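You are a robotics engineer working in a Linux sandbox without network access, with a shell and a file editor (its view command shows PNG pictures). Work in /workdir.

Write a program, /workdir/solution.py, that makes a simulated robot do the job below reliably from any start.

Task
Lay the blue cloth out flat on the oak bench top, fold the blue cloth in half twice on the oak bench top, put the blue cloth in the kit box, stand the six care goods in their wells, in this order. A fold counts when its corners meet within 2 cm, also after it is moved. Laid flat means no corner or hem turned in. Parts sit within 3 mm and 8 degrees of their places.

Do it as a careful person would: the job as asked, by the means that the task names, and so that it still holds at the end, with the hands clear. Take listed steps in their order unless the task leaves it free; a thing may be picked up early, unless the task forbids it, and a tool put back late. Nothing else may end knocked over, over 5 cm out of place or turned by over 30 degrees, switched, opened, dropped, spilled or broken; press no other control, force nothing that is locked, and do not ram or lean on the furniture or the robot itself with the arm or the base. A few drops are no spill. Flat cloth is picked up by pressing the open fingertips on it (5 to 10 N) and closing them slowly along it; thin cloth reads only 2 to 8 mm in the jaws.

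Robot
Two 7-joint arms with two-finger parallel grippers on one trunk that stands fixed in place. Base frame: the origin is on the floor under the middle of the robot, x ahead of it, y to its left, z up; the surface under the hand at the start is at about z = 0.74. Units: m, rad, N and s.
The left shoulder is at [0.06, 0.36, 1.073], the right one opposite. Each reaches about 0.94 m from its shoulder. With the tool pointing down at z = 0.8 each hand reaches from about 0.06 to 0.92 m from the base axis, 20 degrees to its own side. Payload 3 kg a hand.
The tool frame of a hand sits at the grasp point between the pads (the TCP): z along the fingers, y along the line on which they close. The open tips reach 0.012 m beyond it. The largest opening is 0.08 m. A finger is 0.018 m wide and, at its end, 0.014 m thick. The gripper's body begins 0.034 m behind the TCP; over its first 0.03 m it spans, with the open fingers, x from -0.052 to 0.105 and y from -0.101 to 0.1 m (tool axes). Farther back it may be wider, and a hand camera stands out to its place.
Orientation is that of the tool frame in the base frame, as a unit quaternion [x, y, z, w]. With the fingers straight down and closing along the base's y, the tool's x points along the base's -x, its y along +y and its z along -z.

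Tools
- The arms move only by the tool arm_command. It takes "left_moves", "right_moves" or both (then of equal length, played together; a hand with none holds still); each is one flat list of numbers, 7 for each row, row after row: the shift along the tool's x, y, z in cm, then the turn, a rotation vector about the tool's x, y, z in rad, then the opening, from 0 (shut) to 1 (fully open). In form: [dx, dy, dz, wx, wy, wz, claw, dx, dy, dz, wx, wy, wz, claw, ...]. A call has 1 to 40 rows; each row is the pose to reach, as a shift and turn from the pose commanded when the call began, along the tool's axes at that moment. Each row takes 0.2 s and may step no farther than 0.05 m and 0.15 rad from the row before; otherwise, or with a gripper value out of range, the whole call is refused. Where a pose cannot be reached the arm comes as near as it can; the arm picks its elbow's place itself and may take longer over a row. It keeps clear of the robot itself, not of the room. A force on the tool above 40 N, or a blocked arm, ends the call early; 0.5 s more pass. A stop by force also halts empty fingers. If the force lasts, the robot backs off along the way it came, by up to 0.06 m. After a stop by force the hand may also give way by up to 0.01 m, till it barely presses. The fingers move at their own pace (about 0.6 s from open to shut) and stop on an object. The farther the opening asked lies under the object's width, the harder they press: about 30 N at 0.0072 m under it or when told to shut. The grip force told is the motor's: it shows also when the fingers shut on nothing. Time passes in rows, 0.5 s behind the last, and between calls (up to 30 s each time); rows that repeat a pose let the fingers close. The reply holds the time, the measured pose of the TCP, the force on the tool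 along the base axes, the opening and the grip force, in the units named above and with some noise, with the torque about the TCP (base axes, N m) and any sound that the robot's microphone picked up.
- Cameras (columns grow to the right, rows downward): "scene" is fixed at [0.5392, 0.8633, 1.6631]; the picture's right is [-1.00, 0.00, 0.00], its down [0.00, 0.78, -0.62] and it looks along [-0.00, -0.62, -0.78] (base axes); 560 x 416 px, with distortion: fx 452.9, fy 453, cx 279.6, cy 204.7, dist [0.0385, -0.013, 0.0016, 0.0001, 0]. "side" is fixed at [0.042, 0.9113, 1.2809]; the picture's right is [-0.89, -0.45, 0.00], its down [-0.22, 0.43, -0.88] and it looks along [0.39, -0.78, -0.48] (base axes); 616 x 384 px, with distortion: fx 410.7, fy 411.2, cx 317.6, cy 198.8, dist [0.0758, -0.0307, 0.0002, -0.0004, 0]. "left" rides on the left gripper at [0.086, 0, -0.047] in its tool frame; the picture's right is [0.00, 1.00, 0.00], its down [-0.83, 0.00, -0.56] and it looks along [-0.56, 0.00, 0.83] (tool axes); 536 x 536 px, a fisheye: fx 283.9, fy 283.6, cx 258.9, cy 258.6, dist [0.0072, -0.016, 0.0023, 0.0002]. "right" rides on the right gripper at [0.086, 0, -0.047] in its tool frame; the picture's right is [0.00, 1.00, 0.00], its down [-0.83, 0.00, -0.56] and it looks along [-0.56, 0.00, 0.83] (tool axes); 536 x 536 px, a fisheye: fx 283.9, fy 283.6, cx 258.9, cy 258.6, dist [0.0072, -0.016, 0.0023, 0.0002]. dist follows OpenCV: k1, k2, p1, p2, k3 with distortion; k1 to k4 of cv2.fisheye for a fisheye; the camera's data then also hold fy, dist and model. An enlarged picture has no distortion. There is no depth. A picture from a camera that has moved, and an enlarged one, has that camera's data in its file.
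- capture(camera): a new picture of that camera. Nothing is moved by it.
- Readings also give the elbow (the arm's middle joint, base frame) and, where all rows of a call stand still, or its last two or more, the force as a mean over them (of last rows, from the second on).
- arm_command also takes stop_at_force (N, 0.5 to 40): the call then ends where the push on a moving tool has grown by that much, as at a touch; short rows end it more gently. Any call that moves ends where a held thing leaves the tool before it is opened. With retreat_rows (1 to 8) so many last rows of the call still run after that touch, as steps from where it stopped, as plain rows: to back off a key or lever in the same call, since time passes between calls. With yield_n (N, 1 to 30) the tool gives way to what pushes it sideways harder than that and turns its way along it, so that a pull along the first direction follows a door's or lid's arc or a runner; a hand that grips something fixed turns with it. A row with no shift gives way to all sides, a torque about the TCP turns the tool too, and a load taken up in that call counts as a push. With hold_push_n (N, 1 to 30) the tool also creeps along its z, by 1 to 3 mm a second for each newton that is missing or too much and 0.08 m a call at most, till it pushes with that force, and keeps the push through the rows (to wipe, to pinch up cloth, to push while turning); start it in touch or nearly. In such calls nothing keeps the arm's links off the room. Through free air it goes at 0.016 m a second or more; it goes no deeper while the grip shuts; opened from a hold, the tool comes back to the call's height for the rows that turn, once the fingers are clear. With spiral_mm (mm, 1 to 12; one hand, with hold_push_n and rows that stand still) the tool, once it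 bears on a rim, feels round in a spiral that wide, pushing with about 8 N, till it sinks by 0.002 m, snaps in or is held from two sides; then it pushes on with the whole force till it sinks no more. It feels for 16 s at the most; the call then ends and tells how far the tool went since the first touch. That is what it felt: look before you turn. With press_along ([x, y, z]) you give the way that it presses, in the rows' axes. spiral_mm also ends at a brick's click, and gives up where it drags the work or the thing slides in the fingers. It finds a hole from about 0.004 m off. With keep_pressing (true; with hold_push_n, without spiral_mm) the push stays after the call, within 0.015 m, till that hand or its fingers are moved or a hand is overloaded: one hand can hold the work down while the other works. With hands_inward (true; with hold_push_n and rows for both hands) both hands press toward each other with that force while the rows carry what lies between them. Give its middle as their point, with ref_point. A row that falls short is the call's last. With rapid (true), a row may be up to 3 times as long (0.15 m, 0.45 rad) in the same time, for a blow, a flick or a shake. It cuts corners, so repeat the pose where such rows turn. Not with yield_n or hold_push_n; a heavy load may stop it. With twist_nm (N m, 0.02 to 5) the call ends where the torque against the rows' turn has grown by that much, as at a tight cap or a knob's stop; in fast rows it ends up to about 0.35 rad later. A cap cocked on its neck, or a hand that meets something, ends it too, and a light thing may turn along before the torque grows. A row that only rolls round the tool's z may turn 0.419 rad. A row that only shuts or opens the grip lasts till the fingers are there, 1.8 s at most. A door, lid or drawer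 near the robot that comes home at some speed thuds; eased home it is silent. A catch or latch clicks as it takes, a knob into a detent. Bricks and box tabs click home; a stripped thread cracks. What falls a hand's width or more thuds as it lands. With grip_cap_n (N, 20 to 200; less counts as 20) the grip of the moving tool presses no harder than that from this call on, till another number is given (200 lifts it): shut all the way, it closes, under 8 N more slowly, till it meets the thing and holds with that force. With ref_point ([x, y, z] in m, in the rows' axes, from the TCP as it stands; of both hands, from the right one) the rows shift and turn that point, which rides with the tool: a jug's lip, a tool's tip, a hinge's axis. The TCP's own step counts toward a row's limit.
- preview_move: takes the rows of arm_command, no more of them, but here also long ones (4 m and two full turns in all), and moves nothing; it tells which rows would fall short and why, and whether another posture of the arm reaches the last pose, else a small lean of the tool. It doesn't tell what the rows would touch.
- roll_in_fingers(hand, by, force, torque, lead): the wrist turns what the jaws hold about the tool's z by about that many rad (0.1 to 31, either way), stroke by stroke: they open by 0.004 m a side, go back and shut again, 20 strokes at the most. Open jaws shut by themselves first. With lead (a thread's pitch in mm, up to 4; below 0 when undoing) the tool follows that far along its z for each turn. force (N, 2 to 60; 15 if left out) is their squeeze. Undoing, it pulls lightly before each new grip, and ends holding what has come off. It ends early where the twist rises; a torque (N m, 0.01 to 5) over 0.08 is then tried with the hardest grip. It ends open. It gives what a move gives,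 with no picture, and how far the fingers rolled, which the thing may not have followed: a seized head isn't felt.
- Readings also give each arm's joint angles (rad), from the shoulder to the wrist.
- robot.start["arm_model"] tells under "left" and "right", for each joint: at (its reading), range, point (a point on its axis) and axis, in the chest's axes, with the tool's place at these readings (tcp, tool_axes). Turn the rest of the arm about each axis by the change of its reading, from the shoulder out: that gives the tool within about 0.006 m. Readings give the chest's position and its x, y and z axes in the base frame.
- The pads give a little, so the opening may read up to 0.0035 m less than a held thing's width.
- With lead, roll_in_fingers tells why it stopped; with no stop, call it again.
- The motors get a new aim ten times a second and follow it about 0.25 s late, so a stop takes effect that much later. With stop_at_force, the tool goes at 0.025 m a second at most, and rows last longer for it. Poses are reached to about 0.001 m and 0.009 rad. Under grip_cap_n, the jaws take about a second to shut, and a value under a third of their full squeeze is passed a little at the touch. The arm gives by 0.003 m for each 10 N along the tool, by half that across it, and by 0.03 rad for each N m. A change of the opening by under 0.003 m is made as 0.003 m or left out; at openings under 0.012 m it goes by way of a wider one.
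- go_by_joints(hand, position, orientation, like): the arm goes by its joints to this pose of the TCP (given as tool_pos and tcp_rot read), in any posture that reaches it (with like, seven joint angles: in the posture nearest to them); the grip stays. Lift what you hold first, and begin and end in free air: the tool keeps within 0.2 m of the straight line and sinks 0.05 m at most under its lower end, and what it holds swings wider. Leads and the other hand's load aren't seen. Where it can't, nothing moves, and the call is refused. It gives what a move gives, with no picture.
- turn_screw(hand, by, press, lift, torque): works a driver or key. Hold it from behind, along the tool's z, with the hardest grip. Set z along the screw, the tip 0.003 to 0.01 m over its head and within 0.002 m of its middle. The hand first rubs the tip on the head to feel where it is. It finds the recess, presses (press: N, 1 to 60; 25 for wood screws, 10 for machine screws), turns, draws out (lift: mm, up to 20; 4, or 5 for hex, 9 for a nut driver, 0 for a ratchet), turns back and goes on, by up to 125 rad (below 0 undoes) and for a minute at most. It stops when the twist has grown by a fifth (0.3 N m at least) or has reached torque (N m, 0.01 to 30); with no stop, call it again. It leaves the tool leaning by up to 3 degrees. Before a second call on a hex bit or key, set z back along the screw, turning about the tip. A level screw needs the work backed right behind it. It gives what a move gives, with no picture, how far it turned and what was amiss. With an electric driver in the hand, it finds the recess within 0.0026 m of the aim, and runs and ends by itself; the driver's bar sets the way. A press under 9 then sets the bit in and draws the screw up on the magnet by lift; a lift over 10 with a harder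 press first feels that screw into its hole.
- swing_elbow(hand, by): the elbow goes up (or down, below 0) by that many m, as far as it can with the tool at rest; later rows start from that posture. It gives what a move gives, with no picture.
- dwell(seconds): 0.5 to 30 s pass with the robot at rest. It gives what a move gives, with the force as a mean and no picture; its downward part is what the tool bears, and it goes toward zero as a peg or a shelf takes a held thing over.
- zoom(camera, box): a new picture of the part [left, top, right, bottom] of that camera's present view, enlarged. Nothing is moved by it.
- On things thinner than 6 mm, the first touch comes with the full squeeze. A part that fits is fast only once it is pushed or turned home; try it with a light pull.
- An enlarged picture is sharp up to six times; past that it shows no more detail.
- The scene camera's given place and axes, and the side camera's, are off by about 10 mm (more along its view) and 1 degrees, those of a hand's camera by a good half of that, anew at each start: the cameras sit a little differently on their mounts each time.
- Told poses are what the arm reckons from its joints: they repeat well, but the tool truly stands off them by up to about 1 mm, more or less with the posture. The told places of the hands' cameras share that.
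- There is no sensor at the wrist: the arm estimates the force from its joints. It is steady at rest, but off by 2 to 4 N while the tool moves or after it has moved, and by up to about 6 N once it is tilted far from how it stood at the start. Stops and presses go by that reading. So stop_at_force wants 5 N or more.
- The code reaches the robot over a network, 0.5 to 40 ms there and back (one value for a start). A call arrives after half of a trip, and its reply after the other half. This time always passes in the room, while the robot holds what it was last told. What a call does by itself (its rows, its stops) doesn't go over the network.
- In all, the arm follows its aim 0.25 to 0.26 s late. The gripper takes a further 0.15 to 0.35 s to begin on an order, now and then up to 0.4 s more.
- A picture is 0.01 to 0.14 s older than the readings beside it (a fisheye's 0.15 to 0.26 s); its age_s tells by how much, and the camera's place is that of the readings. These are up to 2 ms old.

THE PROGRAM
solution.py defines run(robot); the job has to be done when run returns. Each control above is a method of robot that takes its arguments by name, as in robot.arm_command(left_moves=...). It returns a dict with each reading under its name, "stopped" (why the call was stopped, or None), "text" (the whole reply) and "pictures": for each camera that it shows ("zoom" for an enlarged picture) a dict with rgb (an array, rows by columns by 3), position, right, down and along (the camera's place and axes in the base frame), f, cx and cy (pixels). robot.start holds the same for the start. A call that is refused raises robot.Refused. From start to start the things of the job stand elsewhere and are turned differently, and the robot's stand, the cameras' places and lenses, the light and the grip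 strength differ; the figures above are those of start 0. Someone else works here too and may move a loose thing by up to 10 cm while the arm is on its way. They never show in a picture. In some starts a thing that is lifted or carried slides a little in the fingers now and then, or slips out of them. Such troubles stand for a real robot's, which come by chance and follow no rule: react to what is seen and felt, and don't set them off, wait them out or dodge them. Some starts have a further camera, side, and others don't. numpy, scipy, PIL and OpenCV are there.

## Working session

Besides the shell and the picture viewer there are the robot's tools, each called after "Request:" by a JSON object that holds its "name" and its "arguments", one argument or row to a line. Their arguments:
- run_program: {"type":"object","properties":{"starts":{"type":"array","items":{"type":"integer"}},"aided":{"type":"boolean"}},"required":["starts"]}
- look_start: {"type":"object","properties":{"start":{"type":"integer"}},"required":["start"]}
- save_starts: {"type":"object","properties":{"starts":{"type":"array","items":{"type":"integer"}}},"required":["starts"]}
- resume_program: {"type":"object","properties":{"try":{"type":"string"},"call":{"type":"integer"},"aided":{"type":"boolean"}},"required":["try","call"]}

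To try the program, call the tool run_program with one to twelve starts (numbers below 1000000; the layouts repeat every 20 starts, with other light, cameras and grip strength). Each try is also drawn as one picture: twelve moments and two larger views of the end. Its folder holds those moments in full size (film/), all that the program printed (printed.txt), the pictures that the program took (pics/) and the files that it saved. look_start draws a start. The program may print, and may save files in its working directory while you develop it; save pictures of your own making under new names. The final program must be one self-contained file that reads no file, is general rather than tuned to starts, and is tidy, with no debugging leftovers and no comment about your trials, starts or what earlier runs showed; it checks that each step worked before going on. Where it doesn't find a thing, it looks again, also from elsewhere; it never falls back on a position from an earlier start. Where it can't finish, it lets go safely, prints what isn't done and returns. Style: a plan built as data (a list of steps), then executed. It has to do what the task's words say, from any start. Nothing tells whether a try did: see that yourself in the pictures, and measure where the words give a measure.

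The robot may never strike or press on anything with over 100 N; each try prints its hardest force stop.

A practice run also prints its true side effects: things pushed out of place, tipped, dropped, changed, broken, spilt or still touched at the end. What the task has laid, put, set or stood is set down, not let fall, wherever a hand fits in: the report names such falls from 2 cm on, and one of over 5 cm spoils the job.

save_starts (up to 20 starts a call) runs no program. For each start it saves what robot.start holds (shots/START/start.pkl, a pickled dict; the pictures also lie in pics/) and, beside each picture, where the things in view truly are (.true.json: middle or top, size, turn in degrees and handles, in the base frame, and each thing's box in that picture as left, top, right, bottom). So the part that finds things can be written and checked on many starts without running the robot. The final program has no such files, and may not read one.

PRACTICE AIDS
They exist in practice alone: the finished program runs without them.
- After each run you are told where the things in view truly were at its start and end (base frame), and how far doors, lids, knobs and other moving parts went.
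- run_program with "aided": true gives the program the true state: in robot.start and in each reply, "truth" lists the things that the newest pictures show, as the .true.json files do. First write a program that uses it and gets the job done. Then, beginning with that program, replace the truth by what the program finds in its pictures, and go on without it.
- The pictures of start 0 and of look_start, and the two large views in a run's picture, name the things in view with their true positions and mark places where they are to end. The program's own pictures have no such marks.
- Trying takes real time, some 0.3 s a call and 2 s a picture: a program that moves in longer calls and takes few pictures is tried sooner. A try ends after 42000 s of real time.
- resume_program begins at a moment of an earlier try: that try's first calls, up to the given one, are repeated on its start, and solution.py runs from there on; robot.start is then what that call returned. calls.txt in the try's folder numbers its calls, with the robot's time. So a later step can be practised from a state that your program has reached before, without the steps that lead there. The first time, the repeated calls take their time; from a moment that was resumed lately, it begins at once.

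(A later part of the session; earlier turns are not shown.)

View /workdir/v/s.png

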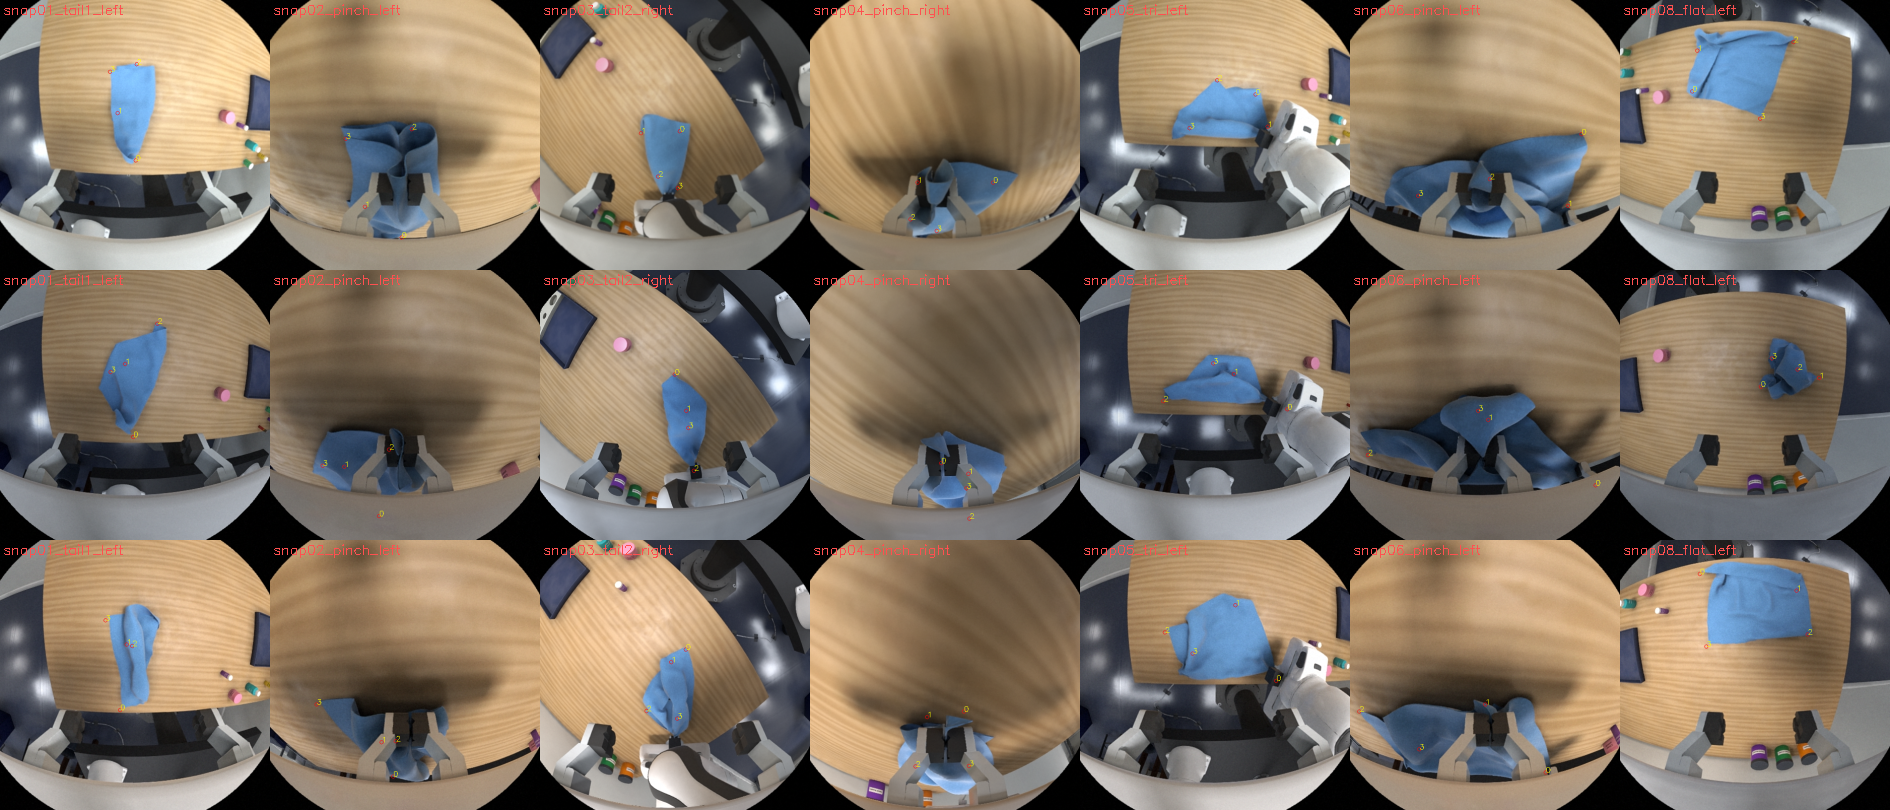

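```bash
cd /workdir; ls -la . dev runs; cat dev/lib.py; cat kin.py cam.py sheet.py
```

```text
.:
total 60
drwxr-xr-x  8 agent agent 4096 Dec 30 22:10 .
drwxr-xr-x 22 root  root  4096 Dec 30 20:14 ..
-rw-r--r--  1 agent agent  947 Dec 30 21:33 cam.py
drwxr-xr-x  2 agent agent 4096 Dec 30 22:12 dev
-rw-r--r--  1 agent agent 1616 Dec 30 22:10 kin.py
drwxr-xr-x  2 agent agent 4096 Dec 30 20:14 pics
drwxr-xr-x 24 agent agent 4096 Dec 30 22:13 runs
-rw-r--r--  1 agent agent 1160 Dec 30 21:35 sheet.py
drwxr-xr-x 22 agent agent 4096 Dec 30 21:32 shots
-rw-r--r--  1 agent agent 9689 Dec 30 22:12 solution.py
drwxr-xr-x  3 agent agent 4096 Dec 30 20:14 start0
-rw-r--r--  1 agent agent  653 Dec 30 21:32 sumstarts.py
drwxr-xr-x  2 agent agent 4096 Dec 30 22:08 v

dev:
total 32
drwxr-xr-x 2 agent agent 4096 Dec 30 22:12 .
drwxr-xr-x 8 agent agent 4096 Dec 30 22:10 ..
-rw-r--r-- 1 agent agent  951 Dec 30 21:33 e1.py
-rw-r--r-- 1 agent agent  807 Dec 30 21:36 e2.py
-rw-r--r-- 1 agent agent 2974 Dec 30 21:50 e3.py
-rw-r--r-- 1 agent agent 2870 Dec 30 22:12 e4.py
-rw-r--r-- 1 agent agent 6819 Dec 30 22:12 lib.py

runs:
total 96
drwxr-xr-x 24 agent agent 4096 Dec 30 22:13 .
drwxr-xr-x  8 agent agent 4096 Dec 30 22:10 ..
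drwxr-xr-x  4 agent agent 4096 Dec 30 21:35 002_start0
drwxr-xr-x  4 agent agent 4096 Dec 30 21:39 003_start0
drwxr-xr-x  4 agent agent 4096 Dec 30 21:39 003_start1
drwxr-xr-x  4 agent agent 4096 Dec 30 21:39 003_start2
drwxr-xr-x  4 agent agent 4096 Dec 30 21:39 003_start3
drwxr-xr-x  4 agent agent 4096 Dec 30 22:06 004_start0
drwxr-xr-x  4 agent agent 4096 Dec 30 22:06 004_start1
drwxr-xr-x  4 agent agent 4096 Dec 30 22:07 004_start11
drwxr-xr-x  4 agent agent 4096 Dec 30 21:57 004_start2
drwxr-xr-x  4 agent agent 4096 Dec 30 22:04 004_start3
drwxr-xr-x  4 agent agent 4096 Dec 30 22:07 004_start4
drwxr-xr-x  4 agent agent 4096 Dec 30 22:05 004_start6
drwxr-xr-x  4 agent agent 4096 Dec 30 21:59 004_start7
drwxr-xr-x  4 agent agent 4096 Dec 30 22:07 004_start9
drwxr-xr-x  4 agent agent 4096 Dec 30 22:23 005_start0
drwxr-xr-x  4 agent agent 4096 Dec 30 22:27 005_start1
drwxr-xr-x  4 agent agent 4096 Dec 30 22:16 005_start2
drwxr-xr-x  4 agent agent 4096 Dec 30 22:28 005_start3
drwxr-xr-x  4 agent agent 4096 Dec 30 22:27 005_start4
drwxr-xr-x  4 agent agent 4096 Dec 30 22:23 005_start5
drwxr-xr-x  4 agent agent 4096 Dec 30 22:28 005_start6
drwxr-xr-x  4 agent agent 4096 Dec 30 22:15 005_start7
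import time, pickle
import numpy as np, cv2
from scipy.spatial.transform import Rotation as Rot
TABLE=0.74
def log(*a):
    with open('log.txt','a') as f: print(*a,file=f)
def down(yaw=0., pitch=0., roll=0.):
    """yaw about base z; pitch>0 leans the fingers forward (away from camera)"""
    return Rot.from_euler('z',yaw)*Rot.from_euler('y',-pitch)*Rot.from_euler('x',roll)*Rot.from_quat([0,1,0,0])
class Rig:
    def __init__(s,robot):
        s.robot=robot; s.st=dict(robot.start); s.claw={h:min(1,robot.start[h+'_opening']/.08) for h in('left','right')}
        for h in s.claw:
            if s.claw[h]<.12: s.claw[h]=0.
        s.t0=time.time(); s.n=0; s.k=0
    def pos(s,h): return np.array(s.st[h+'_tool_pos'],float)
    def rot(s,h): return Rot.from_quat(s.st[h+'_tcp_rot'])
    def take(s,r,what=''):
        s.n+=1
        s.st.update({k:v for k,v in r.items()})
        msg=f"#{s.n} {what} real={time.time()-s.t0:.0f} clk={r.get('clock')} stop={str(r.get('stopped'))[:70]}"
        for h in('left','right'):
            if h[0].upper() in what.split(':')[0] and h+'_tool_pos' in r: msg+=f" {h[0]}={r[h+'_tool_pos']} F={r[h+'_force']} o={r[h+'_opening']} g={r[h+'_gripper_force']}"
        log(msg); return r
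    def cloth(s):
        for t in s.st.get('truth',{}).get('things',[]) if isinstance(s.st.get('truth'),dict) else s.st.get('truth',[]):
            if t['name']=='blue cloth': return t
    def rows(s,h,way):
        p0,r0=s.pos(h),s.rot(h); out=[]
        for p,r,c in way:
            out+=list(r0.inv().apply(np.asarray(p)-p0)*100)+list((r0.inv()*r).as_rotvec())+[float(c)]
        return [round(float(v),5) for v in out]
    def move(s,step=.045,turn=.14,hold=0,**kw):
        ways={h:kw.pop(h) for h in('left','right') if h in kw}
        ways={h:(w if isinstance(w,list) else [w]) for h,w in ways.items()}
        cur={h:(s.pos(h),s.rot(h),s.claw[h]) for h in ways}; path={h:[] for h in ways}
        for i in range(max(len(w) for w in ways.values())):
            nxt={};n=1
            for h,w in ways.items():
                g=tuple(w[min(i,len(w)-1)])+(None,)*3
                nxt[h]=(cur[h][0] if g[0] is None else np.asarray(g[0],float),cur[h][1] if g[1] is None else g[1],cur[h][2] if g[2] is None else g[2])
                n=max(n,int(np.ceil(np.linalg.norm(nxt[h][0]-cur[h][0])/step)),int(np.ceil((cur[h][1].inv()*nxt[h][1]).magnitude()/turn)))
            for h in ways:
                a,b=cur[h],nxt[h]; w=(a[1].inv()*b[1]).as_rotvec()
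                path[h]+=[(a[0]+(b[0]-a[0])*k/n,a[1]*Rot.from_rotvec(w*k/n),b[2]) for k in range(1,n+1)]
            cur=nxt
        for h in ways: path[h]+=[path[h][-1]]*hold
        N=len(next(iter(path.values())))
        for i in range(0,N,40):
            r=s.robot.arm_command(**{h+'_moves':s.rows(h,path[h][i:i+40]) for h in ways},**kw)
            for h in ways: s.claw[h]=path[h][i:i+40][-1][2]
            s.take(r,''.join(h[0].upper() for h in ways)+f': {min(40,N-i)} rows')
            if r['stopped']: break
        return r
    def snap(s,cam,tag=None):
        r=s.robot.capture(camera=cam); s.n+=1; s.st.update(r)
        p=r['pictures'][cam]; c=s.cloth()
        s.k+=1
        pickle.dump({'pic':p,'cloth':c,'st':{k:v for k,v in s.st.items() if k not in('pictures','text')}},open(f'snap{s.k:02d}_{tag or ""}_{cam}.pkl','wb'))
        log(f'#{s.n} snap{s.k} {cam} {tag} real={time.time()-s.t0:.0f}',c and (c.get('own_corners'),c.get('lies_open'),c.get('top_z'),{k:c[k] for k in c if k not in('name','box','corners','centre','own_corners','lies_open','top_z')}))
        return p

def side_rot(az,dip=0.):
    return down(az,np.pi/2-dip)
def thing(robot,name):
    return [t for t in robot.start['truth'] if t['name']==name][0]
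def start_id(robot):
    K={(0.6581,0.2306):0,(0.4804,0.0669):1,(0.483,0.0473):2,(0.5956,0.2632):3,(0.676,0.1743):4,(0.5148,0.1834):5,(0.4802,0.0689):6,(0.5914,0.1984):7,(0.4807,0.2654):8,(0.5423,0.1109):9,(0.6035,0.1539):10,(0.6719,0.0375):11}
    p=np.array(robot.start['left_tool_pos'][:2]); return min(K.items(),key=lambda kv:np.linalg.norm(p-kv[0]))[1]
def wrap(a,c=0.,per=2*np.pi): return (a-c+per/2)%per-per/2+c
def pinch(g,h,xy,yaw,op=.03,force=7):
    c=op/.08
    g.move(**{h:[([*xy,.83],down(yaw),c),([*xy,.758],down(yaw),c)]})
    g.move(**{h:[(None,None,c)]*4+[(None,None,v) for v in np.linspace(c,0,7)[1:]]},hold=3,hold_push_n=force)
def heap_grasp(g):
    c=g.cloth(); cc=np.array(c['centre'])
    k=np.array(c['own_corners'][0]); k=k+(cc-k)*.2
    yaw=np.arctan2(*(cc-k)[1::-1])
    g.move(left=[([k[0],k[1],.85],down(yaw),1),([k[0],k[1],.758],down(yaw),1)])
    g.move(left=(None,None,0))
def project(p,P):
    P=np.asarray(P,float); d=P-np.asarray(p['position'])
    x=d@np.asarray(p['right']);y=d@np.asarray(p['down']);z=d@np.asarray(p['along'])
    m=p.get('model'); k=p.get('dist')
    if m=='fisheye':
        r=np.hypot(x,y); t=np.arctan2(r,z); t2=t*t
        td=t*(1+t2*(k[0]+t2*(k[1]+t2*(k[2]+t2*k[3]))))
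        s=td/np.maximum(r,1e-12); a=x*s;b=y*s
    else:
        a=x/z;b=y/z
        if k is not None:
            r2=a*a+b*b; g=1+r2*(k[0]+r2*(k[1]+r2*k[4]))
            a,b=a*g+2*k[2]*a*b+k[3]*(r2+2*a*a), b*g+k[2]*(r2+2*b*b)+2*k[3]*a*b
    return np.stack([p['cx']+p['f']*a,p['cy']+p.get('fy',p['f'])*b],-1)
RES=.001
def unit(a): return np.array([np.cos(a),np.sin(a)])
def ang(v): return float(np.arctan2(v[1],v[0]))
def P3(xy,z): return np.array([xy[0],xy[1],z])
def plan_view(p,lo,hi,z):
    X,Y=np.meshgrid(np.arange(lo[0],hi[0],RES),np.arange(lo[1],hi[1],RES),indexing='ij')
    uv=project(p,np.stack([X,Y,np.full_like(X,z)],-1)).astype(np.float32)
    return cv2.remap(np.ascontiguousarray(p['rgb']),uv[...,0],uv[...,1],cv2.INTER_LINEAR)
def cloth_outline(p,lo,hi,z=.744):
    im=cv2.GaussianBlur(plan_view(p,lo,hi,z).astype(np.float32),(0,0),1)
    m=((im[...,2]-im[...,0])/(im[...,2]+im[...,0]+10)>.08)&(im[...,2]>45)
    m=cv2.morphologyEx(m.astype(np.uint8),cv2.MORPH_OPEN,np.ones((3,3),np.uint8))
    c=max(cv2.findContours(m,cv2.RETR_EXTERNAL,cv2.CHAIN_APPROX_NONE)[0],key=cv2.contourArea)
    return c[:,0,::-1]*RES+lo, cv2.contourArea(c)*RES**2
def tip_of(out,d):
    i=np.argmax(out@d); t=out[i]; dist=np.linalg.norm(out-t,axis=1); n=len(out)
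    a=out[(i+np.argmax(np.roll(dist,-i)>.04))%n]; b=out[(i-np.argmax(np.roll(dist[::-1],i+1)>.04))%n]
    u,v=(a-t)/np.linalg.norm(a-t),(b-t)/np.linalg.norm(b-t)
    return t,ang(u+v),np.arccos(np.clip(u@v,-1,1))
def view_pose(xy,yaw,h=.38,pitch=-.3):
    R=down(yaw,pitch); return P3(xy,TABLE+h)-R.apply([.086,0,-.047]),R
def pinch2(g,h,xy,yaw,op,force=7,zs=.758,via=None):
    c=op/.08
    g.move(**{h:(via or [])+[([*xy,.84],down(yaw),c),([*xy,zs],down(yaw),c)]})
    g.move(**{h:[(None,None,c)]*4+[(None,None,v) for v in np.linspace(c,0,9)[1:]]},hold=4,hold_push_n=force)
    return g.st[h+'_opening']
import numpy as np,pickle
from scipy.spatial.transform import Rotation as Rot
from scipy.optimize import least_squares
st=pickle.load(open('shots/0/start.pkl','rb')); M=st['arm_model']; CH=np.array([0,0,1.073])
def fk(h,q):
    m=M[h]; R=np.eye(3); t=np.zeros(3); pts=[]
    for a,p,q0,qi in zip(m['axis'],m['point'],m['at'],q):
        pts.append(R@np.array(p)+t+CH)
        r=Rot.from_rotvec(np.array(a)/np.linalg.norm(a)*(qi-q0)).as_matrix()
        t=t+R@(np.array(p)-r@np.array(p)); R=R@r
    return R@np.array(m['tcp'])+t+CH, Rot.from_matrix(R@np.array(m['tool_axes']).T), pts
def down(yaw=0., pitch=0., roll=0.):
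    return Rot.from_euler('z',yaw)*Rot.from_euler('y',-pitch)*Rot.from_euler('x',roll)*Rot.from_quat([0,1,0,0])
def ik(h,p,R,q0=None):
    m=M[h]; lo,hi=np.array(m['range']).T; q0=np.array(m['at']) if q0 is None else q0
    def f(q):
        P,Q,_=fk(h,q); return np.r_[(P-p)*10,(Q*R.inv()).as_rotvec()*2,(q-q0)*.01,q[2]*.02]
    r=least_squares(f,np.clip(q0,lo+.01,hi-.01),bounds=(lo,hi)); P,Q,pts=fk(h,r.x)
    return r.x,np.linalg.norm(P-p),(Q*R.inv()).magnitude(),pts
if __name__=='__main__':
    np.set_printoptions(precision=2,suppress=True)
    for pitch in(0,.3,.5,.7,.9):
        for r in np.arange(.74,1.,.01):
            q,e,a,_=ik('right',np.array([.06+r,-.36,.755]),down(0,pitch))
            if e>.001 or q[3]<.55: print('pitch',pitch,'reach',round(r-.01,2),q);break
    for z in(.98,1.1,1.25,1.4):
      for r in(.65,.72,.8):
        for pitch in(1.2,1.57):
            q,e,a,pts=ik('right',np.array([.06+r,-.36,z]),down(0,pitch)); print(z,r,pitch,q,round(e,3),round(a,2),pts[3])
import numpy as np, cv2
def project(p,P):
    P=np.asarray(P,float); d=P-np.asarray(p['position'])
    x=d@np.asarray(p['right']);y=d@np.asarray(p['down']);z=d@np.asarray(p['along'])
    m=p.get('model'); k=p.get('dist')
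    if m=='fisheye':
        r=np.hypot(x,y); t=np.arctan2(r,z); t2=t*t
        td=t*(1+t2*(k[0]+t2*(k[1]+t2*(k[2]+t2*k[3]))))
        s=td/np.maximum(r,1e-12); a=x*s;b=y*s
    else:
        a=x/z;b=y/z
        if k is not None:
            r2=a*a+b*b; g=1+r2*(k[0]+r2*(k[1]+r2*k[4]))
            a,b=a*g+2*k[2]*a*b+k[3]*(r2+2*a*a), b*g+k[2]*(r2+2*b*b)+2*k[3]*a*b
    return np.stack([p['cx']+p['f']*a,p['cy']+p.get('fy',p['f'])*b],-1)
def ortho(p,c,half,res,z):
    n=int(2*half/res); u=(np.arange(n)-n/2+.5)*res
    X,Y=np.meshgrid(c[0]-u,c[1]-u,indexing='ij')
    uv=project(p,np.stack([X,Y,np.full_like(X,z)],-1)).astype(np.float32)
    return cv2.remap(np.ascontiguousarray(p['rgb']),uv[...,0],uv[...,1],cv2.INTER_CUBIC)
import sys,glob,pickle,numpy as np,cv2,os
from PIL import Image
from cam import *
def sheet(files,out,cols=4,size=480):
    rows=(len(files)+cols-1)//cols
    W=np.zeros((rows*size,min(cols,len(files))*size,3),np.uint8)
    for i,f in enumerate(files):
        if f.endswith('.pkl'):
            d=pickle.load(open(f,'rb')); im=np.ascontiguousarray(d['pic']['rgb']).copy()
            if d.get('cloth') and 'own_corners' in d['cloth']:
                for j,q in enumerate(project(d['pic'],d['cloth']['own_corners'])):
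                    if np.abs(q).max()<5000:
                        uv=tuple(int(v) for v in q); cv2.circle(im,uv,4,(255,0,0),1); cv2.putText(im,str(j),uv,0,.5,(255,255,0))
        else: im=np.array(Image.open(f).convert('RGB'))
        k=size/max(im.shape[:2]); im=cv2.resize(im,(int(im.shape[1]*k),int(im.shape[0]*k)),interpolation=cv2.INTER_AREA)
        cv2.putText(im,os.path.basename(f)[:-4],(3,14),0,.45,(255,80,80),1)
        W[i//cols*size:i//cols*size+im.shape[0],i%cols*size:i%cols*size+im.shape[1]]=im
    Image.fromarray(W).save(out)
if __name__=='__main__':
    sheet(sys.argv[3:],'v/s.png',int(sys.argv[1]),int(sys.argv[2]))
```

```bash
cd /workdir; cat dev/e4.py; cat shots/0/pics/*scene.true.json | head -c 5000
```

```text
def run(robot):
    g=Rig(robot); B=thing(robot,'oak bench top')['top']; sid=start_id(robot)
    near=B[0]-.34; yL=B[1]+.59
    yR=max([B[1]-.08]+[t['centre'][1] for t in robot.start['truth'] if 'foot_top_z' in t and t['size'][0]<.05])+.03
    lo=np.array([near+.003,yR]); hi=np.array([near+.55,yL-.003]); ym=min((yR+yL)/2,yR+.26)
    OP,IN,F=[(.04,.03,7),(.055,.035,7),(.04,.03,10),(.07,.04,7)][sid%4]; log('variant',OP,IN,F)
    def look(h,xy,yaw,tag,pre=[]):
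        g.move(**{h:pre+[view_pose(xy,yaw)+(1,)]}); return cloth_outline(g.snap(h,tag),lo,hi)
    def take(h,d,yaw0,xy,tag,pre=[]):
        for k in range(3):
            out,area=look(h,xy,yaw0,tag,pre); t,th,w=tip_of(out,d); th=wrap(th,yaw0)
            log('tip',t,th,w,'area',area)
            o=pinch2(g,h,t+(IN+.005*k)*unit(th),th,min(.08,OP+.015*k),F)
            g.move(**{h:(g.pos(h)+[0,0,.03],)}); g.snap(h,'pinch')
            if g.st[h+'_opening']>.0008: return
            pre=[(g.pos(h)+[0,0,.05],None,.5)]
        raise RuntimeError('no pinch')
    def let_go(*hs):
        g.move(**{h:(None,None,.6) for h in hs})
    c=g.cloth(); cc=np.array(c['centre']); k=np.array(c['own_corners'][0]); k=k+(cc-k)*.1; yaw=wrap(ang(cc-k),-.5)
    g.move(left=[([k[0],k[1],.85],down(yaw),1),([k[0],k[1],.756],down(yaw),1)]); g.move(left=(None,None,0))
    xs=min(near+.48,.82)
    g.move(left=[(g.pos('left')+[0,0,.1],),([xs,ym,1.10],down(0,.3)),([near+.06,ym,.79],down(0))],step=.04)
    let_go('left')
    take('left',unit(0),-np.pi,[near+.26,ym],'tail1',[(g.pos('left')+[0,0,.12],),([near+.15,ym,1.0],down(-1.6))])
    T1=np.array([near+.09,yR+.11]); d=unit(.87); th=.87-np.pi
    g.move(left=[(g.pos('left')+[0,0,.1],),(P3(T1-.07*d,1.15),down(th)),(P3(T1-.07*d,1.13),),(P3(T1+.03*d,1.08),),(P3(T1+.36*d,.775),)],step=.04)
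    take('right',-d,.87,T1+.03*d,'tail2',[([.45,-.1,1.1],)])
    a,b=g.pos('left'),g.pos('right'); W=min(np.linalg.norm((a-b)[:2])+.005,.36); log('W',W)
    yc=yR+.10+W/2
    def both(x,z,yaw,p=0): return ([x,yc+W/2,z],down(-yaw)),([x,yc-W/2,z],Rot.from_rotvec(-p*P3(unit(.6+np.pi/2),0))*down(yaw))
    w=[(([*a[:2],.9],),([*b[:2],.9],)),both(near+.2,1.0,1.57,.3),both(near+.24,.97,1.57,.4),both(near+.04,.775,1.3)]
    g.move(left=[x[0] for x in w],right=[x[1] for x in w],step=.04)
    let_go('left')
    take('left',unit(0),-np.pi,[near+.16,yc+.04],'tri',[(g.pos('left')+[0,0,.12],)])
    a,b=g.pos('left'),g.pos('right'); log('W',np.linalg.norm((a-b)[:2])); W=.24; yc=yR+.10+W/2
    w=[(([*a[:2],.9],),([*b[:2],.9],)),both(near+.2,1.06,1.57,.3),both(near+.33,1.03,1.3,.6),both(near+.05,.765,.785)]
    g.move(left=[x[0] for x in w],right=[x[1] for x in w],step=.04)
    g.snap('side','laid')
    let_go('left','right')
    g.move(left=[(g.pos('left')+[0,0,.1],),view_pose([near+.18,yc],0)],right=[(g.pos('right')+[0,0,.1],),([.45,-.2,1.05],down(0))])
    g.snap('left','flat')
{"time_s": 0.0, "things": [{"name": "blue cloth", "centre": [0.616, 0.327, 0.76], "corners": [[0.708, 0.378, 0.77], [0.561, 0.39, 0.765], [0.541, 0.32, 0.741], [0.661, 0.235, 0.744]], "top_z": 0.799, "own_corners": [[0.531, 0.369, 0.746], [0.606, 0.312, 0.741], [0.586, 0.267, 0.743], [0.659, 0.414, 0.741]], "lies_open": 0.24, "box": [207, 239, 289, 308]}, {"name": "oak bench top", "top": [0.69, -0.04, 0.74], "size": [1.18, 0.68], "yaw": -90.0}, {"name": "kit box", "top": [0.6, -0.218, 0.744], "size": [0.184, 0.182], "yaw": -90.0}, {"name": "teal wash bottle", "centre": [0.465, -0.134, 0.775], "size": [0.031, 0.031, 0.07], "yaw": -50.0, "tilt": 0, "foot_top_z": [0.74, 0.81], "box": [300, 115, 311, 139]}, {"name":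 "yellow wax stick", "centre": [0.522, -0.01, 0.768], "size": [0.02, 0.02, 0.056], "yaw": 143.0, "tilt": 0, "foot_top_z": [0.74, 0.796], "box": [284, 150, 291, 169]}, {"name": "pink polish jar", "centre": [0.406, -0.254, 0.761], "size": [0.038, 0.038, 0.042], "yaw": -122.0, "tilt": 0, "foot_top_z": [0.74, 0.782], "box": [316, 94, 329, 113]}, {"name": "red dusting brush", "centre": [0.379, -0.425, 0.768], "size": [0.014, 0.014, 0.057], "yaw": 6.0, "tilt": 0, "foot_top_z": [0.74, 0.797], "box": [325, 60, 330, 76]}, {"name": "green silk reel", "centre": [0.481, -0.507, 0.763], "size": [0.025, 0.025, 0.046], "yaw": 149.0, "tilt": 0, "foot_top_z": [0.74, 0.786], "box": [292, 47, 300, 63]}, {"name": "purple pearl vial", "centre": [0.374, -0.196, 0.765], "size": [0.016, 0.016, 0.05], "yaw": 101.0, "tilt": 0, "foot_top_z": [0.74, 0.79], "box": [332, 106, 338, 123]}, {"name": "navy kit box", "centre": [0.6, -0.27, 0.753], "size": [0.296, 0.19, 0.026], "yaw": -90.0, "tilt": 0, "foot_top_z": [0.74, 0.766], "box": [227, 70, 292, 139]}, {"name": "purple seed bead jar", "centre": [0.975, 0.28, 0.782], "size": [0.062, 0.062, 0.084], "yaw": -81.0, "tilt": 0, "foot_top_z": [0.74, 0.824], "box": [73, 227, 112, 269]}]}
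```

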